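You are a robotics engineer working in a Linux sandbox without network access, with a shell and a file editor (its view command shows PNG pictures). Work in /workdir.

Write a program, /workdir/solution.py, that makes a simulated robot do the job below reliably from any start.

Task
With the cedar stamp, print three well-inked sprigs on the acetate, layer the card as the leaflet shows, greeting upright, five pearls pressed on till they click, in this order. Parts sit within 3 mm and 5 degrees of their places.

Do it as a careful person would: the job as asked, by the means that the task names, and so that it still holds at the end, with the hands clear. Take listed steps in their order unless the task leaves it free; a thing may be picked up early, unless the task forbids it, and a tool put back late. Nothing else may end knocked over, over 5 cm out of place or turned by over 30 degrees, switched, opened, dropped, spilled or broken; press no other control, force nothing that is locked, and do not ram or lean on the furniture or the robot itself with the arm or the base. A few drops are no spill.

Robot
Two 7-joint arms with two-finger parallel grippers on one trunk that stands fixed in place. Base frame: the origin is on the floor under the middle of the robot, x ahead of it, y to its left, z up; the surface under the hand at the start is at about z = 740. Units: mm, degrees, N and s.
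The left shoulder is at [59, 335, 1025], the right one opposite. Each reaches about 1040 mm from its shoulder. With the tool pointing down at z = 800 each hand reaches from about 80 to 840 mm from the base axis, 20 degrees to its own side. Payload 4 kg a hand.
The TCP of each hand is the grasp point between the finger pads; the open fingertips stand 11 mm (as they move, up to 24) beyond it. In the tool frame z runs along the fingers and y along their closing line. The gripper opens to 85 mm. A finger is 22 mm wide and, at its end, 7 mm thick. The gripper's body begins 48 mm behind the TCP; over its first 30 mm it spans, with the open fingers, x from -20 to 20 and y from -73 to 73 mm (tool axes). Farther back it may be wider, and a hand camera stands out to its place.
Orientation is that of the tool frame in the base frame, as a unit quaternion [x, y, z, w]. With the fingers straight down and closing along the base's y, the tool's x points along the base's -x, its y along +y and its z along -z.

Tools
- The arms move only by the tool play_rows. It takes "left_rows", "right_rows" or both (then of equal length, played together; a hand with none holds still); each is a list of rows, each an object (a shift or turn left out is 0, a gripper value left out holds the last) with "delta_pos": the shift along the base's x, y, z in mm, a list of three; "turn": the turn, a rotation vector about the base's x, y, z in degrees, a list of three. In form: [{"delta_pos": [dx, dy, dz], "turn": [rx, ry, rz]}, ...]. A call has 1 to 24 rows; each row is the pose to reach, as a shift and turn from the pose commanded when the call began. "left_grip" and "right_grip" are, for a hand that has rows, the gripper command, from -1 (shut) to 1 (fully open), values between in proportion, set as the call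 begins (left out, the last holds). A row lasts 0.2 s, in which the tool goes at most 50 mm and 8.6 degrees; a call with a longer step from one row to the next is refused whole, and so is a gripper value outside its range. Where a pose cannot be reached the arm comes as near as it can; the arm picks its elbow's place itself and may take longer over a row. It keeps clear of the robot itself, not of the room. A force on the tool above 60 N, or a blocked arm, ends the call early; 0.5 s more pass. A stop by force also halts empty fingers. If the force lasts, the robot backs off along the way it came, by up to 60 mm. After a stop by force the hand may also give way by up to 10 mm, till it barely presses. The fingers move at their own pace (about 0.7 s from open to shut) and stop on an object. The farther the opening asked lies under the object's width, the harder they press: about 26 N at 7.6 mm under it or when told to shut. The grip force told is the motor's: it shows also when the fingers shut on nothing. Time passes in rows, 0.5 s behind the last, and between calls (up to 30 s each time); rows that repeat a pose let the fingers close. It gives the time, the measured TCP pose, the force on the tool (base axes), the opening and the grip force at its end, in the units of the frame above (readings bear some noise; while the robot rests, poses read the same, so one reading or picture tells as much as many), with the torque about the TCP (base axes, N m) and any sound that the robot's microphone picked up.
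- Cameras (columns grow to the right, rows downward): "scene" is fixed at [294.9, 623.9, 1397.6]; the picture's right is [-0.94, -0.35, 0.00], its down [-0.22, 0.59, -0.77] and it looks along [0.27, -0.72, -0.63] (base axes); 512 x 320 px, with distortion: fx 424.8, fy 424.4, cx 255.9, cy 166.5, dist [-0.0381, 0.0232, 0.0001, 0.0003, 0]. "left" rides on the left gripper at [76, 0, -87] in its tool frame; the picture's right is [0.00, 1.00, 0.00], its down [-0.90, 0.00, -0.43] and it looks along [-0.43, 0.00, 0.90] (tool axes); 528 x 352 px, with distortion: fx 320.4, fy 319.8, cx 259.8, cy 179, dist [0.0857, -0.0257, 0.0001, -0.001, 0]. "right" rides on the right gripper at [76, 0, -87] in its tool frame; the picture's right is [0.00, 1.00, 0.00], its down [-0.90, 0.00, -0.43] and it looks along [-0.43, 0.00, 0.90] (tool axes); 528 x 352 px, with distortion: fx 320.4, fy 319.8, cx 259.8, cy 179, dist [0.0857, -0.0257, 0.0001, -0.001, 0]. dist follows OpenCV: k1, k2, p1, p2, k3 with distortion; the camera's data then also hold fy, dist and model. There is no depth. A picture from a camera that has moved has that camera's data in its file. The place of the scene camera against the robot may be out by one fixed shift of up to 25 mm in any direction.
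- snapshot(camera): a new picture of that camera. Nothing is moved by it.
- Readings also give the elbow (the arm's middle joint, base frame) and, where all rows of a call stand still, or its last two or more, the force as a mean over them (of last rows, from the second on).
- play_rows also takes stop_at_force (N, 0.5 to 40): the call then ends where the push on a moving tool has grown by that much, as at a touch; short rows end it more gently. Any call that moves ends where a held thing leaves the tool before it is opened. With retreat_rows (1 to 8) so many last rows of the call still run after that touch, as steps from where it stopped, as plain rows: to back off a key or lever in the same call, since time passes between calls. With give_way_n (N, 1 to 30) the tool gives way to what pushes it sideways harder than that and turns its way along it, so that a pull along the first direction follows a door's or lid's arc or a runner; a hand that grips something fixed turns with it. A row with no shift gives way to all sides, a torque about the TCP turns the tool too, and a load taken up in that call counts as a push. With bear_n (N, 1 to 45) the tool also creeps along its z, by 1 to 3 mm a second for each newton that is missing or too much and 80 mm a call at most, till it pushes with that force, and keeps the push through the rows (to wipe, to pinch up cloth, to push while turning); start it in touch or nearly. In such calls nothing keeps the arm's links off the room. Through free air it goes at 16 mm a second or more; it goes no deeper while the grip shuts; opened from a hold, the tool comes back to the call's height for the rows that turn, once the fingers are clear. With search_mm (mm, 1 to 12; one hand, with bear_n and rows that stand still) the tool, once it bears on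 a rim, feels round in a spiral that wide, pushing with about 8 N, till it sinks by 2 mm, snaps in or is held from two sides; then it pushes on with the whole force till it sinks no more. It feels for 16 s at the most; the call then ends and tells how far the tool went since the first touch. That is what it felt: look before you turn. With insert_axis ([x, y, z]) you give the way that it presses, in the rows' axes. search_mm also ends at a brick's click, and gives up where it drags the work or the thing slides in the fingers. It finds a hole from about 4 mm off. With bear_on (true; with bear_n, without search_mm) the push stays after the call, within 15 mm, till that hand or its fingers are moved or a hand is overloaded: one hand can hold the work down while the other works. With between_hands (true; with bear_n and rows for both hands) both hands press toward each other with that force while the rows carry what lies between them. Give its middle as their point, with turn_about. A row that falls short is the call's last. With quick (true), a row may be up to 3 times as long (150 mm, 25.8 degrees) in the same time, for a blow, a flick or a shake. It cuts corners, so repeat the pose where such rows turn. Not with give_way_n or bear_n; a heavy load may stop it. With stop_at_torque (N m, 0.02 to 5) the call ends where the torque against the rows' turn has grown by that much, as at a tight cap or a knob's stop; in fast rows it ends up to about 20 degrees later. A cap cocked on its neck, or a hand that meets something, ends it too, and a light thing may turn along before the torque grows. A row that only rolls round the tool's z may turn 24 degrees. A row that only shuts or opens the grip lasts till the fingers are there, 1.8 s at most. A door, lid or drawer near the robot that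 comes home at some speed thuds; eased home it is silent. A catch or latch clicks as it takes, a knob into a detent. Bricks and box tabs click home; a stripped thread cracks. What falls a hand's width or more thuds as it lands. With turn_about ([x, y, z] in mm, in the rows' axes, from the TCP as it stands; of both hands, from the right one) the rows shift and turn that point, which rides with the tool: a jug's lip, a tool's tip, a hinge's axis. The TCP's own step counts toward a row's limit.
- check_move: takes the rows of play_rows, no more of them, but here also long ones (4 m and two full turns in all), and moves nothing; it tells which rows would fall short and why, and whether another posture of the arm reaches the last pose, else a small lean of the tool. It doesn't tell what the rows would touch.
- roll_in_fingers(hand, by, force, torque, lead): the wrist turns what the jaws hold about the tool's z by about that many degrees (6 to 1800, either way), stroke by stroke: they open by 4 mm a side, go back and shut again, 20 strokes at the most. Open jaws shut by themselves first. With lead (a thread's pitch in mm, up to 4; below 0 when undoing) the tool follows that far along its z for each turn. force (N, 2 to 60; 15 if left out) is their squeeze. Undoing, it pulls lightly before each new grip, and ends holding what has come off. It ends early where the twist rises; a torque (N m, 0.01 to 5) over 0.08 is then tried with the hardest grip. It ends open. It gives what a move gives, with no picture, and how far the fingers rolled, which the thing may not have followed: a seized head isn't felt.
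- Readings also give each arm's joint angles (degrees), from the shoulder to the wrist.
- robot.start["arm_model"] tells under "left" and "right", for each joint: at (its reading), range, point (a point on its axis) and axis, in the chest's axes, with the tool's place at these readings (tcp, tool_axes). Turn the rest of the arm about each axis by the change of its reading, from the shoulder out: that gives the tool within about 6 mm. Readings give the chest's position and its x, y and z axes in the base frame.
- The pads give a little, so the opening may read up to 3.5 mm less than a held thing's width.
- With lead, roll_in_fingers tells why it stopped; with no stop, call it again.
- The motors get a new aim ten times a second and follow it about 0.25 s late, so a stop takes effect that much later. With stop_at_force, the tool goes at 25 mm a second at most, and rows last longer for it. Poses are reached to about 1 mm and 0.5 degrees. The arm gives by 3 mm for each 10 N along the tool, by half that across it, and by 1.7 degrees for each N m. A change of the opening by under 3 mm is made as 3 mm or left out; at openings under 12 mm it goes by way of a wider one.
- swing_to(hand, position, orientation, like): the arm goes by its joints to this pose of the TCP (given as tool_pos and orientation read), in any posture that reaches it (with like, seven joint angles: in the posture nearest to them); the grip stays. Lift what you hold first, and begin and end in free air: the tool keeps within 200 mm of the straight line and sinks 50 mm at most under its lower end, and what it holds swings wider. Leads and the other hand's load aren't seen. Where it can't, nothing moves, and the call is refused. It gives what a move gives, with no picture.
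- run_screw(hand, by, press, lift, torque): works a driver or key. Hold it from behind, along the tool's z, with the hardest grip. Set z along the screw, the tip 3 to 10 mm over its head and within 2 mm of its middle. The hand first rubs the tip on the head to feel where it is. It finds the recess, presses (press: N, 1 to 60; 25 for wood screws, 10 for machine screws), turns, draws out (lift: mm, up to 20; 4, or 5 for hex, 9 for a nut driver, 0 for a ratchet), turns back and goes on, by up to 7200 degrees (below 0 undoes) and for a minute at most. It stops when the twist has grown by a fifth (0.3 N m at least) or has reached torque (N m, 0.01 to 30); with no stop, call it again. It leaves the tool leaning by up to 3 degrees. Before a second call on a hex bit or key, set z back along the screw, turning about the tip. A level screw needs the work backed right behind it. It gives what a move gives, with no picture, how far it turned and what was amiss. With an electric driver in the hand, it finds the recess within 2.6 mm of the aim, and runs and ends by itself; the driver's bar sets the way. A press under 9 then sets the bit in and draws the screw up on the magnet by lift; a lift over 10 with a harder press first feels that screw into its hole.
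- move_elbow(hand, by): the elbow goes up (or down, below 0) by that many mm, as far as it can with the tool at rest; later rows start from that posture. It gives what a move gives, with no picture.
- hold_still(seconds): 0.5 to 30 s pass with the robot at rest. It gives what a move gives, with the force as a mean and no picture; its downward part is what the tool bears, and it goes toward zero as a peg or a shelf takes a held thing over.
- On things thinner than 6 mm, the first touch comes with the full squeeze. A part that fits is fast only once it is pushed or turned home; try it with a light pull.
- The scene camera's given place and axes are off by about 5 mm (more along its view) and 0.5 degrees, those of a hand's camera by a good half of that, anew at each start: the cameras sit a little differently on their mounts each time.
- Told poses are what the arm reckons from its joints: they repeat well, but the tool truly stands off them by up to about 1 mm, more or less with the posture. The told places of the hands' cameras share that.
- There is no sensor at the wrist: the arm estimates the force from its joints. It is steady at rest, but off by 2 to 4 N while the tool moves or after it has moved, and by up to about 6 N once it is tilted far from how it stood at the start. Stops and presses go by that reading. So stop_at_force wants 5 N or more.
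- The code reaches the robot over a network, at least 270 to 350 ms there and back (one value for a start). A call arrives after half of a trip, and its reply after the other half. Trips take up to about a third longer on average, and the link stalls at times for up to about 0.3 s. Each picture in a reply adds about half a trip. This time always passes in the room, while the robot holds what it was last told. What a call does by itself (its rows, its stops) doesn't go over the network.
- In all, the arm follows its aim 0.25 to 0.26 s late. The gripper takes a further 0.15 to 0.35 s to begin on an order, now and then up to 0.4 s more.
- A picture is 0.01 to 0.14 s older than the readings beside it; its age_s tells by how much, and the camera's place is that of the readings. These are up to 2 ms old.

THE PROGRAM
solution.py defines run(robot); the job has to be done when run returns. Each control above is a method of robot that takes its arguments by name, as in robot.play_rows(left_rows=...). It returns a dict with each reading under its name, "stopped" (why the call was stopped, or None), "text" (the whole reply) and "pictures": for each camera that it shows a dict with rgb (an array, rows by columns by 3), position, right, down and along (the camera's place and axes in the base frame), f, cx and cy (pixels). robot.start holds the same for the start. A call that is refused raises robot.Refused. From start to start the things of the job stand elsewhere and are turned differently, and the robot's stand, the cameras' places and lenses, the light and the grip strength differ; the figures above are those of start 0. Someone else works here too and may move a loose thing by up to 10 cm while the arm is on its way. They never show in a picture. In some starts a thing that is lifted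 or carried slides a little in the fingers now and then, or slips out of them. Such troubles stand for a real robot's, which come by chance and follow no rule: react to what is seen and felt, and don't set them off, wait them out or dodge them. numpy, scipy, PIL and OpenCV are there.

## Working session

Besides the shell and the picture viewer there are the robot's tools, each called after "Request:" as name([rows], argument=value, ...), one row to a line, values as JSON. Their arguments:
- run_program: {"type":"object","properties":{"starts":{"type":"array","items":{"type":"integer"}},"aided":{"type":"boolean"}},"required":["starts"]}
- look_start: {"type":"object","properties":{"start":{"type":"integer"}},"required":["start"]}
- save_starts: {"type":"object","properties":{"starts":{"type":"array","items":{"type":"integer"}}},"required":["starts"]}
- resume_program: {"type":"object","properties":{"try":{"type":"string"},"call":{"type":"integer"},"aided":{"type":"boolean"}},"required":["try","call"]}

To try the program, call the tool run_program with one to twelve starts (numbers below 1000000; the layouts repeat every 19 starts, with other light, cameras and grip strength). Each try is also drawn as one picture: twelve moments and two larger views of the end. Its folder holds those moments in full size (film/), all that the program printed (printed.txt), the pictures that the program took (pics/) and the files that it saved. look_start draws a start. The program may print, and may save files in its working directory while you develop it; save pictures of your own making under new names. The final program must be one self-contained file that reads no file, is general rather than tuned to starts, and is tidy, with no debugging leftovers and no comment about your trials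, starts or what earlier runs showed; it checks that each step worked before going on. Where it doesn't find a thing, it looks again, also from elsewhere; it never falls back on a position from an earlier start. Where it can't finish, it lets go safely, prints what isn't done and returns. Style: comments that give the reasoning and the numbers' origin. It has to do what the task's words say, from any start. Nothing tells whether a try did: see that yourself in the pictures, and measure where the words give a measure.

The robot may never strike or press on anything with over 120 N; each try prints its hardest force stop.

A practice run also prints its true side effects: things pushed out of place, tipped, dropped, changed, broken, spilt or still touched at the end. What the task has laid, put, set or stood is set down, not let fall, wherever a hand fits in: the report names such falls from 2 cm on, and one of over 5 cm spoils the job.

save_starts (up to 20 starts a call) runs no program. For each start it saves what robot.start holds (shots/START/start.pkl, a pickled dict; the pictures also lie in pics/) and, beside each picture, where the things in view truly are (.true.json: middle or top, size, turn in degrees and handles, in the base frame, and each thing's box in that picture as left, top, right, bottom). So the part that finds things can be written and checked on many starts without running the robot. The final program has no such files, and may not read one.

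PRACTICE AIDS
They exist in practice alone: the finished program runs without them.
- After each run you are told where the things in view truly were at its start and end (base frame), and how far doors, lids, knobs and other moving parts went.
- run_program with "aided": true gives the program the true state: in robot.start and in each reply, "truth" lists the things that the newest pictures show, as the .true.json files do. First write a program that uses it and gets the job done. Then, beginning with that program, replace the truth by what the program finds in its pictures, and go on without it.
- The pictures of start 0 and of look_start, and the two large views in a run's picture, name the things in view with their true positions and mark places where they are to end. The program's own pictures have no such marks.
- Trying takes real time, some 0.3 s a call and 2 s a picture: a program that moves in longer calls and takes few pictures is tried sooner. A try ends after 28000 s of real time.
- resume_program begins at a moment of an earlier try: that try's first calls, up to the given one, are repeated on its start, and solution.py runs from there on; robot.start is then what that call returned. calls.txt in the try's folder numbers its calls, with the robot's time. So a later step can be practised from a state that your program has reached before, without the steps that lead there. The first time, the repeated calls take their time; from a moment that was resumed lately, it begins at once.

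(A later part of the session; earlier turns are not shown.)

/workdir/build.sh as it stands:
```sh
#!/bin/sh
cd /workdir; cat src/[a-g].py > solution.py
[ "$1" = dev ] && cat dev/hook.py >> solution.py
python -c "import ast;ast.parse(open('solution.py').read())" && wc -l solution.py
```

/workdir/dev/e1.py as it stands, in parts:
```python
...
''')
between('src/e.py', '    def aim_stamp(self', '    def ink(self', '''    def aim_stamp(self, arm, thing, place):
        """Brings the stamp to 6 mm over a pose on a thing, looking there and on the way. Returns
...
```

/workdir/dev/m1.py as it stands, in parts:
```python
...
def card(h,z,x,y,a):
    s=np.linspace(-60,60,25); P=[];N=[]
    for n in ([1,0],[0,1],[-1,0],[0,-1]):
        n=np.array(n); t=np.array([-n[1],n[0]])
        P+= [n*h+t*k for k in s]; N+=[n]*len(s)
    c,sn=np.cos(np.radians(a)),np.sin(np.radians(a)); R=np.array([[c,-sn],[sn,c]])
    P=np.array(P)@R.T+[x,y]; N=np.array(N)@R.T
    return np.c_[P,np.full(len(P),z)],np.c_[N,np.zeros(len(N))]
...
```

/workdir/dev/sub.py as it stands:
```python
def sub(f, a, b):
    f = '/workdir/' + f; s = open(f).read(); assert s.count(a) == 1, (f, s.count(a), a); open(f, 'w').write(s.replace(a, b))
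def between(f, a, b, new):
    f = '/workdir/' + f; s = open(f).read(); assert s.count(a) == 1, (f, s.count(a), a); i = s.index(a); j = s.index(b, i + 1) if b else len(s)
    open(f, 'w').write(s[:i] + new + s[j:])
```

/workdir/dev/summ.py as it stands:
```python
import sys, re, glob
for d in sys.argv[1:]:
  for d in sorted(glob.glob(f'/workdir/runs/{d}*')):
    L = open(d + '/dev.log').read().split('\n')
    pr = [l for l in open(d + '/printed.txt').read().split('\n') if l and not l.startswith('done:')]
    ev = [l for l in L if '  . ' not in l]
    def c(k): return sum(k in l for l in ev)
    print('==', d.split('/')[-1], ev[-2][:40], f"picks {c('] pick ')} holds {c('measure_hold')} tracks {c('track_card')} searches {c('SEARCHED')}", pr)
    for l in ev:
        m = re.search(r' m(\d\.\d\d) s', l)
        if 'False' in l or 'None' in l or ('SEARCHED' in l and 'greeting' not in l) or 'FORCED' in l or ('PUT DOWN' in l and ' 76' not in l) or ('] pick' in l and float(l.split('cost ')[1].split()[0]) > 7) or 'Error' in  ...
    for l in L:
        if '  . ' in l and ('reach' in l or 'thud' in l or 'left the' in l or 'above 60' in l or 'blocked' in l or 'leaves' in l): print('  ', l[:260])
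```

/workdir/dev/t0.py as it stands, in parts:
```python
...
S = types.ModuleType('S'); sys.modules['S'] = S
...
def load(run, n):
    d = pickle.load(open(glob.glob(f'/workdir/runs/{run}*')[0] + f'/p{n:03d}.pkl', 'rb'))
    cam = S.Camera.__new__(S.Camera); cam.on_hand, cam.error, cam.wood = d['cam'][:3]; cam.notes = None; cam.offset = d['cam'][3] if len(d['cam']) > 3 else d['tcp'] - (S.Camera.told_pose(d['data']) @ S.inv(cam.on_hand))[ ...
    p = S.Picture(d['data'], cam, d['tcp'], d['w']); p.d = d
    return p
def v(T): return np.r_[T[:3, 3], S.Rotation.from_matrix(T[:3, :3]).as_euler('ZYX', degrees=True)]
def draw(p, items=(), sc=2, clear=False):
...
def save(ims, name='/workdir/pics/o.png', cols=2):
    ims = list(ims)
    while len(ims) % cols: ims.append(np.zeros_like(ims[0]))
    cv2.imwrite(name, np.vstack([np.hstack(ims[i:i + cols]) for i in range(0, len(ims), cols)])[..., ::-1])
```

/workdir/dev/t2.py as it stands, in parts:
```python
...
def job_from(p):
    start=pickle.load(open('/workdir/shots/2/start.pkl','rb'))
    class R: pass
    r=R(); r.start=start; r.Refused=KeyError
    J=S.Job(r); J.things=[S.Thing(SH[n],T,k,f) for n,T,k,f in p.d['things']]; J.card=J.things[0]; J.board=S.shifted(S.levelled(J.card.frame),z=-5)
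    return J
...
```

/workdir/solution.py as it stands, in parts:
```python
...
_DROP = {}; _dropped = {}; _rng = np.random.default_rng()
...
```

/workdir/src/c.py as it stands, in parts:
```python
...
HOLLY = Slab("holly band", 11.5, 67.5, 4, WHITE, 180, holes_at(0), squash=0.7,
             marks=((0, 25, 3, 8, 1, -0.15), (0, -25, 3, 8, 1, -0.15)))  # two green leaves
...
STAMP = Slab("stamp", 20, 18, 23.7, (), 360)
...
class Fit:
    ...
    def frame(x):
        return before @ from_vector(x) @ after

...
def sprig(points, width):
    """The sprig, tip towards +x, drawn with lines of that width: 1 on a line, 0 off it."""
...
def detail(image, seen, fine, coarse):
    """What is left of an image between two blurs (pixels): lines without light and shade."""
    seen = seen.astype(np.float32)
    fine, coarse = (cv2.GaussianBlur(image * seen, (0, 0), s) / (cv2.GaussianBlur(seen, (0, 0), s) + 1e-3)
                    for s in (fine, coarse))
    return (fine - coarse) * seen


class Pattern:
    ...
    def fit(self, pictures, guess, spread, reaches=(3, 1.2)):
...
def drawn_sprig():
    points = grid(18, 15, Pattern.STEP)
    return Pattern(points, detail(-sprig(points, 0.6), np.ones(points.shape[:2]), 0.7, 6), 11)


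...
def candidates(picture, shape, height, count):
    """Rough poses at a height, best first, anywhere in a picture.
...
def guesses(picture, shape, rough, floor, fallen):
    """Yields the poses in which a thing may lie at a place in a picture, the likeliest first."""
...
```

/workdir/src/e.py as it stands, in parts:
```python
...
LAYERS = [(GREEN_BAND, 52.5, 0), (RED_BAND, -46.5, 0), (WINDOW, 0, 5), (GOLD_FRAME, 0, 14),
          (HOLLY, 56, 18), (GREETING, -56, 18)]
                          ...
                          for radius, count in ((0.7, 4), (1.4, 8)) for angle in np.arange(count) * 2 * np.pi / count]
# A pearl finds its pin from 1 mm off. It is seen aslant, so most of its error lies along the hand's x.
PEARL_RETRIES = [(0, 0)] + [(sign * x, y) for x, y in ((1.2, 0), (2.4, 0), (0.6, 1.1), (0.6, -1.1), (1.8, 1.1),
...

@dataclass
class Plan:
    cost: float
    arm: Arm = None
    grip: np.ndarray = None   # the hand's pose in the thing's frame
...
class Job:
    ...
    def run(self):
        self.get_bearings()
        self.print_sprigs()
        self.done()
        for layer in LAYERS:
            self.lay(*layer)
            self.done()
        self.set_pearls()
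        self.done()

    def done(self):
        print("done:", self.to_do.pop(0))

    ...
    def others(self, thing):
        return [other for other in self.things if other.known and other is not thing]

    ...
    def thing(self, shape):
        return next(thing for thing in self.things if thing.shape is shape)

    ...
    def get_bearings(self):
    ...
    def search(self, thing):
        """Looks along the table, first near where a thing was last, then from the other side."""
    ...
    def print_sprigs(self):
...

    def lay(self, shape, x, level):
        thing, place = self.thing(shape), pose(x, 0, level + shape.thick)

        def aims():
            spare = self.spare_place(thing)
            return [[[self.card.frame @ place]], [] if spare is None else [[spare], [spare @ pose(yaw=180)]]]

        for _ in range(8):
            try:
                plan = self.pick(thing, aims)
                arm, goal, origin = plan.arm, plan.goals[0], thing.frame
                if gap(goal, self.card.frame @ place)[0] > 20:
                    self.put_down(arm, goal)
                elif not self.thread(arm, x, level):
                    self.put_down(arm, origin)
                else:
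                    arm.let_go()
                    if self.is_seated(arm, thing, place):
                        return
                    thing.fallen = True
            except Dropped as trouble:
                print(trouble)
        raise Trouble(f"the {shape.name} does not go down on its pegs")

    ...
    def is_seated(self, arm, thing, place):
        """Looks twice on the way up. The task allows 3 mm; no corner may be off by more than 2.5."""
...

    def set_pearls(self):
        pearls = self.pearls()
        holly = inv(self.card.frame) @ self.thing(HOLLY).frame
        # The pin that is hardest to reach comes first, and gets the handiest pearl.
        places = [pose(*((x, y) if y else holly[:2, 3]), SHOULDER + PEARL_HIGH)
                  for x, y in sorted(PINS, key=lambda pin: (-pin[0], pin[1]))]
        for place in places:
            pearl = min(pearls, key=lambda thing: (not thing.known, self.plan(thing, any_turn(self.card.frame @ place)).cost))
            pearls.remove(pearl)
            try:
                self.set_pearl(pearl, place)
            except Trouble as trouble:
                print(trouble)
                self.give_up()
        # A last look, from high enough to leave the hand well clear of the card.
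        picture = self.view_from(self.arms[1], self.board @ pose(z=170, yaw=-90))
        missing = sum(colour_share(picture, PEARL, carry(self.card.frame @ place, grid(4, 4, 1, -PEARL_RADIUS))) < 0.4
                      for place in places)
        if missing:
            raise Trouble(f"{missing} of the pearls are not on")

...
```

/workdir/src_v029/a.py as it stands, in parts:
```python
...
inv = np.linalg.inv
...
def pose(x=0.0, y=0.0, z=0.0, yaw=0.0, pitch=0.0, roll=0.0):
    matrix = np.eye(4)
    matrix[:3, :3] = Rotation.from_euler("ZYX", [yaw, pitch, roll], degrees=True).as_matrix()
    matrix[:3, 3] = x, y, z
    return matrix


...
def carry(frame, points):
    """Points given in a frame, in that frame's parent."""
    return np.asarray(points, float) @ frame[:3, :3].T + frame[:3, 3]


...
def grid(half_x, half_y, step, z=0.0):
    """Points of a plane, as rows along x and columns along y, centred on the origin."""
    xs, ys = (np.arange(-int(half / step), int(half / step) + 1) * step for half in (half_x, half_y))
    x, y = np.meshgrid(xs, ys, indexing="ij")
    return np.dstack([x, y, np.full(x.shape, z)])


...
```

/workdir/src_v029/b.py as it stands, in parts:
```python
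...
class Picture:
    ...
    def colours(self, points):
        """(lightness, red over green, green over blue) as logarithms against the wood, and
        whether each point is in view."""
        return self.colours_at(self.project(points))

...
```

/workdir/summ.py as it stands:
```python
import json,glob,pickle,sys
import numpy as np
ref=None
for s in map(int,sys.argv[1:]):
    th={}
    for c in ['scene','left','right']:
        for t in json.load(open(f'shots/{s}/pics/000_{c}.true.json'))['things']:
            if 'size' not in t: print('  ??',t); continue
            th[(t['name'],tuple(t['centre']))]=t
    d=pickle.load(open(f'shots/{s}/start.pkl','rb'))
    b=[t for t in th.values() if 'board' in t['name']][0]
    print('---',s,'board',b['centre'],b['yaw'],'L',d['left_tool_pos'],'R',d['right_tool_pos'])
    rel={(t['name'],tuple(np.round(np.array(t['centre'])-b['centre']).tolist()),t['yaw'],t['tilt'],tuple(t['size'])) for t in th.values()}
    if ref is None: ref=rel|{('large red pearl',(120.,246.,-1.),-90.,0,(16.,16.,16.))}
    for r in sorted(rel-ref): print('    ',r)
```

```bash
cd /workdir && grep "track_card\|is_seated\|\] pick " runs/030_start4/dev.log | awk -F'[][ ]' '$2>=310 && $2<=400' | cut -c1-150; cd dev && cat > e2.py <<'EOF'
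from sub import *
sub('src/e.py', '''        for layer in LAYERS:
            self.lay(*layer)
            self.done()
        self.set_pearls()
''', '''        seats = {}
        for shape, x, level in LAYERS:
            seats[shape] = self.lay(shape, x, level)
            self.done()
        self.set_pearls(seats[HOLLY])
''')
sub('src/e.py', '''    def lay(self, shape, x, level):
        thing,''', '''    def lay(self, shape, x, level):
        """Puts a layer on its pegs. Returns its pose on the card, as both show in one picture."""
        thing,''')
sub('src/e.py', '''                    if self.is_seated(arm, thing, place):
                        return
''', '''                    if self.is_seated(arm, thing, place):
                        return inv(self.card.frame) @ thing.frame
''')
sub('src/e.py', '''    def set_pearls(self):
        pearls = self.pearls()
        holly = inv(self.card.frame) @ self.thing(HOLLY).frame
''', '''    def set_pearls(self, holly):
        """Presses a pearl onto each peg, and one onto the pin of the holly band, whose pose on the card is given."""
        pearls = self.pearls()
''')
between('src/e.py', '# A pearl finds its pin', '\n\n@dataclass\nclass Plan', '''# A pearl finds its pin from 1 mm off, so these tries lie on a honeycomb of 1.2 mm. It is seen
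# aslant, so most of its error lies along the hand's x, which is tried first.
PEARL_RETRIES = sorted(((1.2 * i + 0.6 * (j % 2), 1.05 * j) for i in range(-3, 4) for j in range(-2, 3)),
                       key=lambda aside: np.hypot(aside[0], 1.6 * aside[1]))[:23]
''')
EOF
python e2.py && python -c "
import numpy as np
print(np.round(sorted(((1.2 * i + 0.6 * (j % 2), 1.05 * j) for i in range(-3, 4) for j in range(-2, 3)), key=lambda aside: np.hypot(aside[0], 1.6 * aside[1]))[:27],2).tolist())"
```

```text
[319 t566] pick holly band right cost 4.2 open 35.0 hold [ -1.06   0.48 -21.82  90.18  -0.26 -16.18] sq 13.7 goal [675.94 -91.61 772.92  -0.15]
[322 t568] track_card True [619.91 -91.08 751.12  -0.08   0.    -0.01] m0.36 s0.25 TRUE [620.0, -90.0, 764.0] y0.0 t0 z[746.0, 782.0]
[337 t588] track_card True [619.49 -91.09 751.01  -0.1   -0.    -0.01] m0.41 s0.33 TRUE [620.0, -90.0, 764.0] y0.0 t0 z[746.0, 782.0]
[337 t588] is_seated holly band True [ 0.31 -0.05  0.26  0.24  0.    0.01] m0.99 s1.00 TRUE [676.0, -90.0, 775.0] y180.0 t0 z[769.0, 781.0]
[362 t644] pick greeting band left cost 0.0 open 35.0 hold [ -0.6    0.34 -19.63 -89.68  -0.08  -0.08] sq 13.5 goal [563.49 -90.99 773.01  -0.1 ]
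[365 t646] track_card True [620.5  -89.98 750.06  -0.03  -0.01   0.  ] m0.48 s0.39 TRUE [620.0, -90.0, 764.0] y0.0 t0 z[746.0, 782.0]
[380 t666] track_card True [620.52 -90.04 750.13   0.03  -0.01   0.01] m0.44 s0.38 TRUE [620.0, -90.0, 764.0] y0.0 t0 z[746.0, 782.0]
[380 t666] is_seated greeting band True [ 0.34  0.24  0.93 -0.05  0.01 -0.01] m0.99 s1.00 TRUE [565.0, -90.0, 771.0] y0.0 t0 z[769.0, 773.0]
[389 t687] pick pearl right cost 1.3 open 28 hold [ -2.05  -0.06 -10.96 149.53   6.99  -4.05] sq 23.3 goal [ 676.54 -146.02  789.13  105.03]
[[0.0, 0.0], [-1.2, 0.0], [1.2, 0.0], [-0.6, -1.05], [-0.6, 1.05], [0.6, -1.05], [0.6, 1.05], [-2.4, 0.0], [2.4, 0.0], [-1.8, -1.05], [-1.8, 1.05], [1.8, -1.05], [1.8, 1.05], [0.0, -2.1], [0.0, 2.1], [-3.0, -1.05], [-3.0, 1.05], [3.0, -1.05], [3.0, 1.05], [-1.2, -2.1], [-1.2, 2.1], [1.2, -2.1], [1.2, 2.1], [-3.6, 0.0], [3.6, 0.0], [-2.4, -2.1], [-2.4, 2.1]]
```

```bash
cd /workdir && sed -i 's/1.6 \* aside\[1\]))\[:23\]/1.6 * aside[1]))[:25]/' src/e.py && ./build.sh dev && cat > dev/x_stamp.py <<'EOF'
_DROP.update({'stamp': (0.04, 3)})
def _short(s):
    s.get_bearings(); s.print_sprigs(); s.done()
Job.run = _short
EOF
cat dev/x_stamp.py >> solution.py
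```

```text
1661 solution.py
```

Request:
run_program(starts=[1,3,5,7], aided=true)

```text
start 1: the program ran to its end; ended at 268 s after 147 calls; force stops 0; side effects: none; picture: runs/031_start1/film.png
truly, at the start (base frame, mm): cedar stamp middle [670.0, 165.0, 758.0], turned -90.0 degrees; framed acetate window middle [540.0, 110.0, 750.0], turned -90.0 degrees; red ribbon band middle [660.0, -290.0, 757.0], turned -90.0 degrees; green spacer band middle [738.0, -290.0, 757.0], turned -90.0 degrees; gold card frame middle [540.0, -290.0, 757.0], turned -90.0 degrees; cream greeting band middle [495.0, -90.0, 757.0], turned -90.0 degrees; white holly band middle [742.0, -90.0, 761.0], turned -90.0 degrees; large red pearl middle [740.0, 40.0, 754.0], turned -90.0 degrees; large red pearl middle [675.0, 40.0, 754.0], turned -90.0 degrees; large red pearl middle [740.0, 98.0, 754.0], turned -90.0 degrees; large red pearl middle [675.0, 98.0, 754.0], turned -90.0 degrees; large red pearl middle [699.0, 294.0, 748.0], turned -145.0 degrees; music paper card back middle [620.0, -90.0, 764.0], turned -90.0 degrees; card project board middle [620.0, -90.0, 755.0], turned -90.0 degrees; green ink pad middle [565.0, 290.0, 748.0], turned -90.0 degrees; card leaflet middle [914.0, -98.0, 873.0], turned -92.0 degrees
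truly, at the end (base frame, mm): cedar stamp middle [567.0, 287.0, 768.0], turned -91.0 degrees; framed acetate window middle [540.0, 110.0, 750.0], turned -90.0 degrees; red ribbon band middle [660.0, -290.0, 757.0], turned -90.0 degrees; green spacer band middle [738.0, -290.0, 757.0], turned -90.0 degrees; gold card frame middle [540.0, -290.0, 757.0], turned -90.0 degrees; cream greeting band middle [495.0, -90.0, 757.0], turned -90.0 degrees; white holly band middle [742.0, -90.0, 761.0], turned -90.0 degrees; large red pearl middle [740.0, 40.0, 754.0], turned -90.0 degrees; large red pearl middle [675.0, 40.0, 754.0], turned -90.0 degrees; large red pearl middle [740.0, 98.0, 754.0], turned -90.0 degrees; large red pearl middle [675.0, 98.0, 754.0], turned -90.0 degrees; large red pearl middle [699.0, 294.0, 748.0], turned -145.0 degrees; red napkin middle [564.0, -545.0, 757.0], its own corners [[629.0, -448.0, 745.0], [587.0, -514.0, 740.0], [487.0, -640.0, 741.0], [609.0, -533.0, 778.0]], 28% lying open; green ink pad middle [566.0, 291.0, 748.0], turned -90.0 degrees; folded cream t-shirt middle [773.0, -543.0, 771.0], turned -89.0 degrees; folded cream t-shirt middle [766.0, -538.0, 750.0], turned -91.0 degrees
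the stamp slipped out of the fingers
the stamp is nowhere to be seen; not done: the sprigs, the green band, the red band, the acetate window, the gold frame, the holly band, the greeting band, the pearls

start 3: the program ran to its end; ended at 505 s after 276 calls; force stops 0; side effects: none; picture: runs/031_start3/film.png
truly, at the start (base frame, mm): cedar stamp middle [670.0, 315.0, 758.0], turned -90.0 degrees; framed acetate window middle [540.0, 260.0, 750.0], turned -90.0 degrees; red ribbon band middle [660.0, -140.0, 757.0], turned -90.0 degrees; green spacer band middle [738.0, -140.0, 757.0], turned -90.0 degrees; gold card frame middle [540.0, -140.0, 757.0], turned -90.0 degrees; cream greeting band middle [495.0, 60.0, 757.0], turned -90.0 degrees; white holly band middle [742.0, 60.0, 761.0], turned -90.0 degrees; large red pearl middle [740.0, 190.0, 754.0], turned -90.0 degrees; large red pearl middle [675.0, 190.0, 754.0], turned -90.0 degrees; large red pearl middle [740.0, 248.0, 754.0], turned -90.0 degrees; large red pearl middle [675.0, 248.0, 754.0], turned -90.0 degrees; large red pearl middle [740.0, 306.0, 754.0], turned -90.0 degrees; green ink pad middle [565.0, 440.0, 748.0], turned -90.0 degrees; music paper card back middle [620.0, 60.0, 764.0], turned -90.0 degrees; card project board middle [620.0, 60.0, 755.0], turned -90.0 degrees; red napkin middle [564.0, -395.0, 757.0], its own corners [[630.0, -298.0, 745.0], [587.0, -364.0, 740.0], [487.0, -490.0, 741.0], [609.0, -383.0, 778.0]], 28% lying open
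truly, at the end (base frame, mm): cedar stamp middle [704.0, 329.0, 758.0], turned -83.0 degrees; framed acetate window middle [541.0, 260.0, 750.0], turned -90.0 degrees; red ribbon band middle [660.0, -140.0, 757.0], turned -90.0 degrees; gold card frame middle [540.0, -140.0, 757.0], turned -90.0 degrees; cream greeting band middle [495.0, 60.0, 757.0], turned -90.0 degrees; white holly band middle [742.0, 60.0, 761.0], turned -90.0 degrees; large red pearl middle [741.0, 190.0, 754.0], turned -90.0 degrees; large red pearl middle [676.0, 190.0, 754.0], turned -90.0 degrees; large red pearl middle [741.0, 248.0, 754.0], turned -90.0 degrees; large red pearl middle [676.0, 248.0, 754.0], turned -90.0 degrees; large red pearl middle [741.0, 306.0, 754.0], turned -90.0 degrees; green ink pad middle [562.0, 440.0, 748.0], turned -91.0 degrees; music paper card back middle [620.0, 60.0, 764.0], turned -90.0 degrees; card project board middle [620.0, 60.0, 755.0], turned -90.0 degrees; red napkin middle [564.0, -395.0, 757.0], its own corners [[630.0, -298.0, 745.0], [587.0, -364.0, 740.0], [487.0, -490.0, 741.0], [609.0, -383.0, 778.0]], 28% lying open; folded cream t-shirt middle [773.0, -393.0, 771.0], turned -89.0 degrees
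the stamp slipped out of the fingers
the stamp slipped out of the fingers
the stamp slipped out of the fingers
done: the sprigs

start 5: the program ran to its end; ended at 565 s after 312 calls; force stops 0; side effects: none; picture: runs/031_start5/film.png
truly, at the start (base frame, mm): cedar stamp middle [670.0, 315.0, 758.0], turned -90.0 degrees; framed acetate window middle [540.0, 260.0, 750.0], turned -90.0 degrees; red ribbon band middle [660.0, -140.0, 757.0], turned -90.0 degrees; green spacer band middle [738.0, -140.0, 757.0], turned -90.0 degrees; gold card frame middle [540.0, -140.0, 757.0], turned -90.0 degrees; cream greeting band middle [495.0, 60.0, 757.0], turned -90.0 degrees; white holly band middle [742.0, 60.0, 761.0], turned -90.0 degrees; large red pearl middle [740.0, 190.0, 754.0], turned -90.0 degrees; large red pearl middle [675.0, 190.0, 754.0], turned -90.0 degrees; large red pearl middle [740.0, 248.0, 754.0], turned -90.0 degrees; large red pearl middle [675.0, 248.0, 754.0], turned -90.0 degrees; large red pearl middle [740.0, 306.0, 754.0], turned -90.0 degrees; green ink pad middle [565.0, 440.0, 748.0], turned -90.0 degrees; music paper card back middle [620.0, 60.0, 764.0], turned -90.0 degrees; card project board middle [620.0, 60.0, 755.0], turned -90.0 degrees; red napkin middle [564.0, -395.0, 757.0], its own corners [[630.0, -297.0, 745.0], [587.0, -364.0, 740.0], [488.0, -490.0, 741.0], [609.0, -383.0, 778.0]], 28% lying open
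truly, at the end (base frame, mm): cedar stamp middle [671.0, 315.0, 758.0], turned -90.0 degrees; framed acetate window middle [540.0, 260.0, 750.0], turned -90.0 degrees; gold card frame middle [540.0, -140.0, 757.0], turned -90.0 degrees; cream greeting band middle [495.0, 60.0, 757.0], turned -90.0 degrees; white holly band middle [742.0, 60.0, 761.0], turned -90.0 degrees; large red pearl middle [740.0, 190.0, 754.0], turned -90.0 degrees; large red pearl middle [675.0, 190.0, 754.0], turned -90.0 degrees; large red pearl middle [740.0, 248.0, 754.0], turned -90.0 degrees; large red pearl middle [675.0, 248.0, 754.0], turned -90.0 degrees; large red pearl middle [740.0, 306.0, 754.0], turned -90.0 degrees; green ink pad middle [564.0, 439.0, 748.0], turned -90.0 degrees; music paper card back middle [620.0, 60.0, 764.0], turned -90.0 degrees; card project board middle [620.0, 60.0, 755.0], turned -90.0 degrees; red napkin middle [564.0, -395.0, 757.0], its own corners [[630.0, -297.0, 745.0], [587.0, -364.0, 740.0], [488.0, -490.0, 741.0], [609.0, -383.0, 778.0]], 28% lying open; folded cream t-shirt middle [773.0, -393.0, 771.0], turned -89.0 degrees; card leaflet middle [923.0, 112.0, 873.0], turned -89.0 degrees
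the stamp slipped out of the fingers
the stamp slipped out of the fingers
the stamp slipped out of the fingers
done: the sprigs

start 7: the program ran to its end; ended at 597 s after 311 calls; force stops 0; side effects: none; picture: runs/031_start7/film.png
truly, at the start (base frame, mm): cedar stamp middle [670.0, 165.0, 758.0], turned -90.0 degrees; framed acetate window middle [540.0, 110.0, 750.0], turned -90.0 degrees; red ribbon band middle [660.0, -290.0, 757.0], turned -90.0 degrees; green spacer band middle [738.0, -290.0, 757.0], turned -90.0 degrees; gold card frame middle [540.0, -290.0, 757.0], turned -90.0 degrees; cream greeting band middle [495.0, -90.0, 757.0], turned -90.0 degrees; white holly band middle [742.0, -90.0, 761.0], turned -90.0 degrees; large red pearl middle [740.0, 40.0, 754.0], turned -90.0 degrees; large red pearl middle [675.0, 40.0, 754.0], turned -90.0 degrees; large red pearl middle [740.0, 98.0, 754.0], turned -90.0 degrees; large red pearl middle [675.0, 98.0, 754.0], turned -90.0 degrees; large red pearl middle [740.0, 156.0, 754.0], turned -90.0 degrees; green ink pad middle [565.0, 290.0, 748.0], turned -90.0 degrees; music paper card back middle [620.0, -90.0, 764.0], turned -90.0 degrees; card project board middle [620.0, -90.0, 755.0], turned -90.0 degrees; red napkin middle [564.0, -545.0, 757.0], its own corners [[629.0, -448.0, 745.0], [587.0, -514.0, 740.0], [487.0, -640.0, 741.0], [609.0, -533.0, 778.0]], 28% lying open
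truly, at the end (base frame, mm): cedar stamp middle [671.0, 164.0, 758.0], turned -90.0 degrees; framed acetate window middle [541.0, 110.0, 750.0], turned -90.0 degrees; red ribbon band middle [660.0, -290.0, 757.0], turned -90.0 degrees; green spacer band middle [738.0, -291.0, 757.0], turned -90.0 degrees; gold card frame middle [540.0, -290.0, 757.0], turned -90.0 degrees; cream greeting band middle [495.0, -90.0, 757.0], turned -90.0 degrees; white holly band middle [742.0, -91.0, 761.0], turned -90.0 degrees; large red pearl middle [740.0, 39.0, 754.0], turned -90.0 degrees; large red pearl middle [675.0, 40.0, 754.0], turned -90.0 degrees; large red pearl middle [740.0, 97.0, 754.0], turned -90.0 degrees; large red pearl middle [675.0, 98.0, 754.0], turned -90.0 degrees; large red pearl middle [741.0, 155.0, 754.0], turned -90.0 degrees; green ink pad middle [561.0, 291.0, 748.0], turned -90.0 degrees; music paper card back middle [620.0, -90.0, 764.0], turned -90.0 degrees; card project board middle [620.0, -90.0, 755.0], turned -90.0 degrees; red napkin middle [564.0, -545.0, 757.0], its own corners [[629.0, -448.0, 745.0], [587.0, -514.0, 740.0], [487.0, -640.0, 741.0], [609.0, -533.0, 778.0]], 28% lying open
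the stamp slipped out of the fingers
the stamp slipped out of the fingers
the stamp slipped out of the fingers
done: the sprigs
```

```bash
cd /workdir && python dev/summ.py 031_start1 031_start3 031_start5 031_start7 | cut -c1-200; awk -F'[][ ]' '$2>=190' runs/031_start3/dev.log | grep -v "  \. " | cut -c1-200 | tail -40
```

```text
== 031_start1 [147 t268] END cpu 17.92002471 picks 1 holds 6 tracks 0 searches 0 ['the stamp slipped out of the fingers', 'the stamp is nowhere to be seen; not done: the sprigs, the green band, the re
   [102 t190] FORCED DROP stamp [565.55 288.34 780.8  -89.64   0.49   0.03]
== 031_start3 [276 t504] END cpu 13.241004816 picks 4 holds 16 tracks 0 searches 4 ['the stamp slipped out of the fingers', 'the stamp slipped out of the fingers', 'the stamp slipped out of the finger
   [41 t99] look_closer stamp False [669.61 314.61 769.38 -88.85  -0.09  -0.01] m0.00 s0.00 TRUE [705.0, 331.0, 758.0] y7.0 t0 z[746.0, 770.0]
   [44 t103] search SEARCHED stamp
   [91 t180] FORCED DROP stamp [ 562.47  280.72  788.7  -106.      0.16    0.18]
   [94 t182] search SEARCHED stamp
   [104 t204] FORCED DROP stamp [ 562.41  279.34  784.6  -106.18    3.05    2.08]
   [107 t210] search SEARCHED stamp
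   [121 t236] FORCED DROP stamp [676.94 320.19 797.23 -87.26   1.19   0.33]
   [125 t244] search SEARCHED stamp
== 031_start5 [312 t565] END cpu 17.919599628 picks 6 holds 16 tracks 0 searches 4 ['the stamp slipped out of the fingers', 'the stamp slipped out of the fingers', 'the stamp slipped out of the finger
   [48 t114] FORCED DROP stamp [670.3  316.55 780.71 -89.01   0.     0.  ]
   [51 t116] search SEARCHED stamp
   [115 t228] FORCED DROP stamp [ 563.69  281.43  786.63 -105.91    0.04   -0.28]
   [122 t236] search SEARCHED stamp
   [124 t243] spot stamp False [ 562.77  281.56  768.9  -105.08   -2.2     1.16] m0.00 s0.00 TRUE [563.0, 280.0, 759.0] y-17.0 t0 z[747.0, 771.0]
   [132 t256] search SEARCHED stamp
   [159 t309] FORCED DROP stamp [608.16 390.32 795.12 -88.74   0.11  -0.02]
   [162 t311] search SEARCHED stamp
== 031_start7 [311 t596] END cpu 16.708727193 picks 6 holds 16 tracks 0 searches 4 ['the stamp slipped out of the fingers', 'the stamp slipped out of the fingers', 'the stamp slipped out of the finger
   [83 t175] FORCED DROP stamp [ 563.38  131.87  790.13 -105.44   -0.12    0.08]
   [86 t177] search SEARCHED stamp
   [89 t185] spot stamp False [ 561.98  131.28  766.18 -103.52   -2.15   -2.04] m0.00 s0.00 TRUE [564.0, 131.0, 759.0] y-15.0 t0 z[747.0, 771.0]
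   [93 t194] search SEARCHED stamp
   [120 t250] FORCED DROP stamp [669.61 165.57 780.27 -87.62   0.     0.  ]
   [123 t253] search SEARCHED stamp
   [153 t311] FORCED DROP stamp [586.15 263.75 795.   -88.7    0.08  -0.03]
   [160 t320] search SEARCHED stamp
[191 t358] look_past_stamp ink pad moved 0.74
[195 t362] look 40 left
[195 t362] measure_hold stamp True [   2.11    0.33  -11.9  -178.85   -0.58   -0.22] m1.00 s1.00 n90 at [564.49 439.35 783.96 -90.42] TRUE [565.0, 438.0, 774.0] y-1.0 t1 z[761.0, 786.0]
[195 t362] spot ink pad True [564.49 439.96 744.54  -0.4   -0.03   0.33] m1.00 s0.53 TRUE [565.0, 441.0, 748.0] y-1.0 t0 z[740.0, 755.0]
[195 t362] look_past_stamp ink pad moved 0.32
[215 t398] ink => True
[219 t404] look 41 left
[219 t404] measure_hold stamp True [   2.1     0.32  -11.86 -178.93   -0.72   -0.22] m1.00 s1.00 n91 at [527.66 259.69 786.24   0.1 ] TRUE [529.0, 260.0, 776.0] y89.0 t0 z[764.0, 788.0]
[219 t404] spot acetate window True [540.25 259.27 754.65   0.22  -0.06   0.03] m1.00 s0.65 TRUE [541.0, 260.0, 750.0] y0.0 t0 z[746.0, 755.0]
[219 t404] look_past_stamp acetate window moved 0.16
[221 t406] look 42 left
[221 t406] measure_hold stamp True [   2.2     0.32  -11.98 -178.95   -0.67   -0.19] m1.00 s1.00 n92 at [527.4  259.29 775.2    0.06] TRUE [529.0, 260.0, 765.0] y89.0 t1 z[753.0, 778.0]
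[221 t406] spot acetate window True [540.42 259.2  754.57   0.22  -0.03  -0.01] m1.00 s0.66 TRUE [541.0, 260.0, 750.0] y0.0 t0 z[746.0, 755.0]
[221 t406] look_past_stamp acetate window moved 0.20
[225 t418] press_sprig => True
[228 t421] look 43 left
[228 t421] measure_hold stamp True [   2.2     0.32  -11.91 -178.96   -0.55   -0.19] m1.00 s1.00 n93 at [564.3  439.67 795.18  -0.02] TRUE [566.0, 440.0, 785.0] y89.0 t0 z[773.0, 797.0]
[228 t421] spot ink pad True [563.05 440.57 744.64  -2.09  -0.01   0.22] m1.00 s0.62 TRUE [564.0, 441.0, 748.0] y-1.0 t0 z[740.0, 755.0]
[228 t421] look_past_stamp ink pad moved 1.70
[232 t425] look 44 left
[232 t425] measure_hold stamp True [   2.18    0.31  -11.86 -178.99   -0.61   -0.19] m1.00 s1.00 n94 at [563.06 440.95 784.09  -2.35] TRUE [565.0, 441.0, 774.0] y87.0 t1 z[761.0, 786.0]
[232 t425] spot ink pad True [563.08 440.95 744.73  -1.98   0.02   0.12] m0.95 s0.62 TRUE [564.0, 441.0, 748.0] y-1.0 t0 z[740.0, 755.0]
[232 t425] look_past_stamp ink pad moved 0.39
[252 t460] ink => True
[256 t466] look 45 left
[256 t466] measure_hold stamp True [   2.21    0.31  -11.9  -178.97   -0.5    -0.28] m1.00 s1.00 n95 at [563.31 237.33 785.81 106.45] TRUE [563.0, 239.0, 776.0] y195.0 t0 z[763.0, 788.0]
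[256 t466] spot acetate window True [540.58 258.93 754.69   0.22   0.09  -0.03] m1.00 s0.58 TRUE [541.0, 260.0, 750.0] y0.0 t0 z[746.0, 755.0]
[256 t466] look_past_stamp acetate window moved 0.34
[261 t471] look 46 left
[261 t471] measure_hold stamp True [   2.24    0.31  -11.92 -179.04   -0.53   -0.29] m1.00 s1.00 n96 at [563.31 238.04 775.26 105.98] TRUE [563.0, 240.0, 765.0] y195.0 t0 z[753.0, 777.0]
[261 t471] spot acetate window True [540.66 259.2  754.65   0.23   0.06  -0.03] m1.00 s0.61 TRUE [541.0, 260.0, 750.0] y0.0 t0 z[746.0, 755.0]
[261 t471] look_past_stamp acetate window moved 0.28
[265 t483] press_sprig => True
[272 t500] put_down PUT DOWN [703.94 330.84 769.08 -82.27   0.     0.  ]
[276 t504] look 47 left
[276 t504] spot acetate window True [540.45 259.43 754.37   0.19  -0.01  -0.08] m1.00 s0.97 TRUE [541.0, 260.0, 750.0] y0.0 t0 z[746.0, 755.0]
[276 t504] print True 1.0 -0.09568156
[276 t504] print True 1.0 -0.04272808
[276 t504] print True 1.0 -0.07390438
[276 t504] END cpu 13.241004816
```

```bash
cd /workdir && cat dev/t0.py dev/t2.py | head -90; awk -F'[][ ]' '$2>=96 && $2<=112' runs/031_start1/dev.log | cut -c1-200; ls runs/031_start1 | head -8
```

```text
import sys, pickle, types, glob, numpy as np, cv2
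np.set_printoptions(suppress=True, precision=2, linewidth=200)
S = types.ModuleType('S'); sys.modules['S'] = S
exec(compile(''.join(open(f).read() for f in sorted(glob.glob('/workdir/src/[a-g].py'))), 'S', 'exec'), S.__dict__)
SH = {s.name: s for s in vars(S).values() if isinstance(s, S.Slab)}
def load(run, n):
    d = pickle.load(open(glob.glob(f'/workdir/runs/{run}*')[0] + f'/p{n:03d}.pkl', 'rb'))
    cam = S.Camera.__new__(S.Camera); cam.on_hand, cam.error, cam.wood = d['cam'][:3]; cam.notes = None; cam.offset = d['cam'][3] if len(d['cam']) > 3 else d['tcp'] - (S.Camera.told_pose(d['data']) @ S.inv(cam.on_hand))[:3, 3]
    p = S.Picture(d['data'], cam, d['tcp'], d['w']); p.d = d
    return p
def v(T): return np.r_[T[:3, 3], S.Rotation.from_matrix(T[:3, :3]).as_euler('ZYX', degrees=True)]
def draw(p, items=(), sc=2, clear=False):
    im = cv2.resize(p.d['data']['rgb'], None, fx=sc, fy=sc, interpolation=cv2.INTER_CUBIC).copy()
    if clear:
        m = cv2.resize(p.clear, None, fx=sc, fy=sc, interpolation=cv2.INTER_NEAREST) == 0
        im[m] = im[m] * 0.6 + np.array([0, 0, 90])
    for shape, T, col in items:
        o = shape.outline(S.carry(S.inv(T), p.eye[:3, 3]))
        for q in p.project(S.carry(T, o[:, 0])): cv2.circle(im, tuple(np.round((q + .5) * sc - .5).astype(int).tolist()), 1, col, -1)
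    return im
def save(ims, name='/workdir/pics/o.png', cols=2):
    ims = list(ims)
    while len(ims) % cols: ims.append(np.zeros_like(ims[0]))
    cv2.imwrite(name, np.vstack([np.hstack(ims[i:i + cols]) for i in range(0, len(ims), cols)])[..., ::-1])
from t0 import *
import time,re,glob
def job_from(p):
    start=pickle.load(open('/workdir/shots/2/start.pkl','rb'))
    class R: pass
    r=R(); r.start=start; r.Refused=KeyError
    J=S.Job(r); J.things=[S.Thing(SH[n],T,k,f) for n,T,k,f in p.d['things']]; J.card=J.things[0]; J.board=S.shifted(S.levelled(J.card.frame),z=-5)
    return J
if __name__=='__main__':
  for run in ('028_start2','026_start12','026_start15','028_start4','026_start17'):
    L=[l for l in open(f'/workdir/runs/{run}/dev.log') if '  . ' not in l]
    for k,l in enumerate(L):
        if '] pick ' in l or ('plan holly' in l and run=='028_start2' and 't615' in l):
            n=int(re.search(r'look (\d+)',[x for x in (L[:k] if 'pick' in l else L[:k+2]) if '] look ' in x][-1])[1])
            p=load(run,n); J=job_from(p)
            name=re.search(r'(?:pick|plan) (.*?) (left|right)',l)[1]
            th=min([t for t in J.things if t.shape.name==name],key=lambda t:S.gap(t.frame,p.hand)[0])
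            if th.shape.holes:
                x,lev=[(x,lev) for s,x,lev in S.LAYERS if s is th.shape][0]; ch=[[J.card.frame@S.pose(x,0,lev+th.shape.thick)]]
            elif name=='pearl': ch=S.any_turn(J.card.frame@S.pose(56,56,39))
            else: ch=[[th.frame]]
            t0=time.time(); pl=J.plan(th,ch); 
            s=f'{run} {name} {v(th.frame)[:4]} {pl.cost:.1f} {pl.arm and pl.arm.name} {pl.opening} {v(pl.grip) if pl.arm else 0} {time.time()-t0:.2f}s'
            if pl.cost>8:
                t0=time.time(); pl=J.plan(th,[[S.pose(540,J.card.frame[1,3]+200,750,y)] for y in (0,180)],True); s+=f'\n      -> {pl.cost:.1f} {pl.arm.name} {pl.opening} {v(pl.grip)} {time.time()-t0:.2f}s'
            if run in ('028_start2','026_start12') or pl.cost>3 or 'holly' in name: print(s)
[96 t179]   . l 2  [566.3, 282.0, 802.4] F [0.0, 2.5, -1.1] w 36.1 40.7 J7 87.3 
[97 t180]   . l 1  [565.5, 288.4, 795.9] F [0.8, -0.8, -0.6] w 36.1 40.7 J7 87.8 
[98 t183]   . l 14 {'stop_at_force': 6} [565.5, 288.6, 791.7] F [0.5, 0.7, 1.7] w 36.1 40.8 J7 87.7 ["stopped in row 8 (left hand): the force on the tool changed by as much as was asked; the commanded
[99 t185]   . l 8 {'bear_n': 14} [566.5, 288.5, 791.5] F [-3.3, 0.7, 14.4] w 36.1 40.4 J7 87.8 
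[100 t187]   . l 2 {'left_grip': -0.03294117647058825} [565.5, 288.8, 793.5] F [1.1, 1.8, -1.9] w 40.7 0.1 J7 87.3 
[102 t190]   . l 1 {'left_grip': 0.16941176470588237} [565.5, 288.8, 793.6] F [1.1, 1.8, -1.9] w 49.7 0.1 J7 87.3 
[102 t190] FORCED DROP stamp [565.55 288.34 780.8  -89.64   0.49   0.03]
[103 t191]   . l 2  [564.5, 288.7, 847.1] F [0.3, 1.3, -1.4] w 49.7 0.0 J7 86.8 
[104 t193]   . l 4 {'left_grip': 1.0} [621.2, 240.8, 926.0] F [0.1, 1.4, -0.2] w 85.1 0.1 J7 82.7 
[105 t193] look 22 left
[106 t195]   . l 4 {'left_grip': 1.0} [620.5, 350.1, 926.8] F [0.4, 1.8, -0.8] w 85.1 0.1 J7 94.7 
[107 t195] look 23 left
[108 t198]   . l 7 {'left_grip': 1.0} [620.8, 130.6, 926.1] F [0.9, 3.0, -1.1] w 85.1 0.0 J7 72.1 
[109 t198] look 24 left
[110 t201]   . l 4 {'left_grip': 1.0} [621.0, 19.9, 927.2] F [0.0, 3.7, -1.2] w 85.1 0.1 J7 62.5 
[111 t201] look 25 left
[112 t206]   . l 10  [450.5, 409.1, 999.0] F [-0.1, 3.1, 0.1] w 85.1 0.0 J7 104.1 
calls.txt
dev.log
film
film.png
p001.pkl
p002.pkl
p003.pkl
p004.pkl
```

```bash
cd /workdir/dev && cat > t5.py <<'EOF'
from t2 import *
import functools
ims=[]
for n in (22,23,24):
    p=load('031_start1',n); J=job_from(p); th=J.thing(S.STAMP)
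    floor=functools.partial(J.floor, others=J.others(th))
    h=floor(th.frame[:3,3])+S.STAMP.thick+3
    cs=S.candidates(p,S.STAMP,h,6)
    print(n,'h',h,[v(c)[:4] for c in cs])
    for c in cs[:1]:
        print(' floor',floor(c[:3,3]))
        for g in S.guesses(p,S.STAMP,c,floor(c[:3,3]),True):
            f=S.drawn_sprig().fit([p],g,[4,4,5,8,8,6],(2.2,1.2)); print('   ',v(g),f.match,f.seen)
    ims.append(draw(p,[(S.STAMP,c,(255,0,0)) for c in cs],sc=1))
save(ims)
EOF
python t5.py
```

```text
22 h 781.6449821473972 []
23 h 781.6449821473972 []
24 h 781.6449821473972 []
```

View /workdir/pics/o.png

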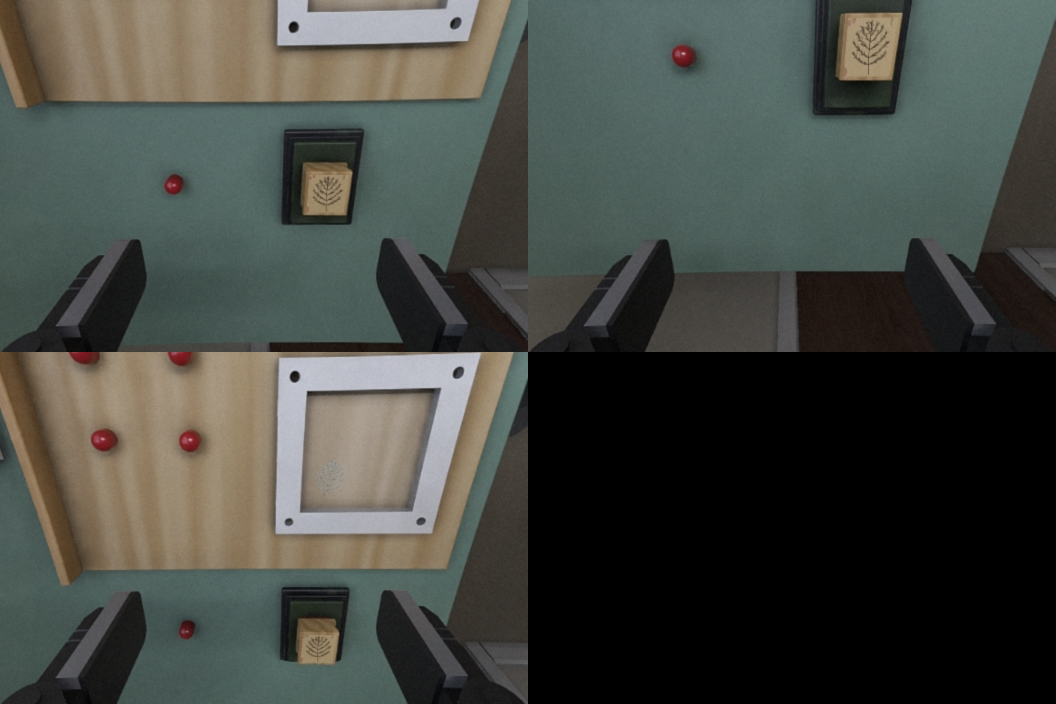

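```bash
cd /workdir/dev && cat > t6.py <<'EOF'
from t2 import *
def tm(half):
    points = S.grid(half, half, 1)
    return [(yaw, S.detail(d, np.ones_like(d), 0.3, 2.5)) for yaw, d in ((yaw, -S.sprig(S.carry(S.pose(yaw=-yaw), points), 0.9)) for yaw in range(0, 360, 6))]
T={h:tm(h) for h in (22,16,14)}
def score(p,c,z,half,clip):
    pts=S.grid(130,130,1)+(c[0],c[1],z); col,seen=p.colours(pts)
    e=S.detail(col[...,0],seen,0.6,2.5); e=np.clip(e,-clip,clip)+np.random.default_rng(0).normal(0,0.01,seen.shape)
    b=np.max([cv2.matchTemplate(e.astype(np.float32),t,cv2.TM_CCOEFF_NORMED) for _,t in T[half]],0)
    m=len(b)//2; own=b[m-6:m+7,m-6:m+7].max(); b[m-22:m+23,m-22:m+23]=0
    return f'{own:.2f}/{b.max():.2f}'
cases=[('031_start1',22),('031_start1',23),('031_start1',24),('031_start1',1),('031_start1',2),('031_start3',1),('031_start5',2),('031_start7',1),('030_start4',2),('030_start8',1),('030_start10',2)]
for run in ('031_start5','031_start7','031_start3'):
    L=[l for l in open(f'/workdir/runs/{run}/dev.log') if '  . ' not in l]
    for k,l in enumerate(L):
        if 'SEARCHED stamp' in l: cases.append((run,int(re.search(r'look (\d+)',[x for x in L[:k] if '] look ' in x][-1])[1])))
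for run,n in cases:
    p=load(run,n); t=[t for t in p.d['truth'] if 'stamp' in t['name']]
    if not t: continue
    t=t[0]
    print(run,n,t['centre'],t['tilt'],*[f"| h{h} c{c} "+score(p,t['centre'],t['foot_top_z'][1]+3,h,c) for h,c in ((22,9),(22,0.06),(16,9),(16,0.1),(16,0.06),(14,0.1))])
EOF
python t6.py
```

```text
031_start1 22 [567.0, 287.0, 768.0] 0 | h22 c9 0.17/0.23 | h22 c0.06 0.39/0.19 | h16 c9 0.48/0.29 | h16 c0.1 0.60/0.26 | h16 c0.06 0.62/0.23 | h14 c0.1 0.67/0.29
031_start1 23 [567.0, 287.0, 768.0] 0 | h22 c9 0.19/0.19 | h22 c0.06 0.39/0.21 | h16 c9 0.50/0.24 | h16 c0.1 0.62/0.26 | h16 c0.06 0.63/0.25 | h14 c0.1 0.68/0.28
031_start1 24 [567.0, 287.0, 768.0] 0 | h22 c9 0.17/0.20 | h22 c0.06 0.38/0.17 | h16 c9 0.44/0.24 | h16 c0.1 0.58/0.20 | h16 c0.06 0.62/0.20 | h14 c0.1 0.65/0.24Traceback (most recent call last):
  File "/workdir/dev/t6.py", line 21, in <module>
    print(run,n,t['centre'],t['tilt'],*[f"| h{h} c{c} "+score(p,t['centre'],t['foot_top_z'][1]+3,h,c) for h,c in ((22,9),(22,0.06),(16,9),(16,0.1),(16,0.06),(14,0.1))])
                                                        ~~~~~^^^^^^^^^^^^^^^^^^^^^^^^^^^^^^^^^^^^^^^^
  File "/workdir/dev/t6.py", line 7, in score
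    pts=S.grid(130,130,1)+(c[0],c[1],z); col,seen=p.colours(pts)
                                                  ~~~~~~~~~^^^^^
  File "S", line 227, in colours
  File "S", line 230, in colours_at
TypeError: unsupported operand type(s) for -: 'float' and 'NoneType'
```

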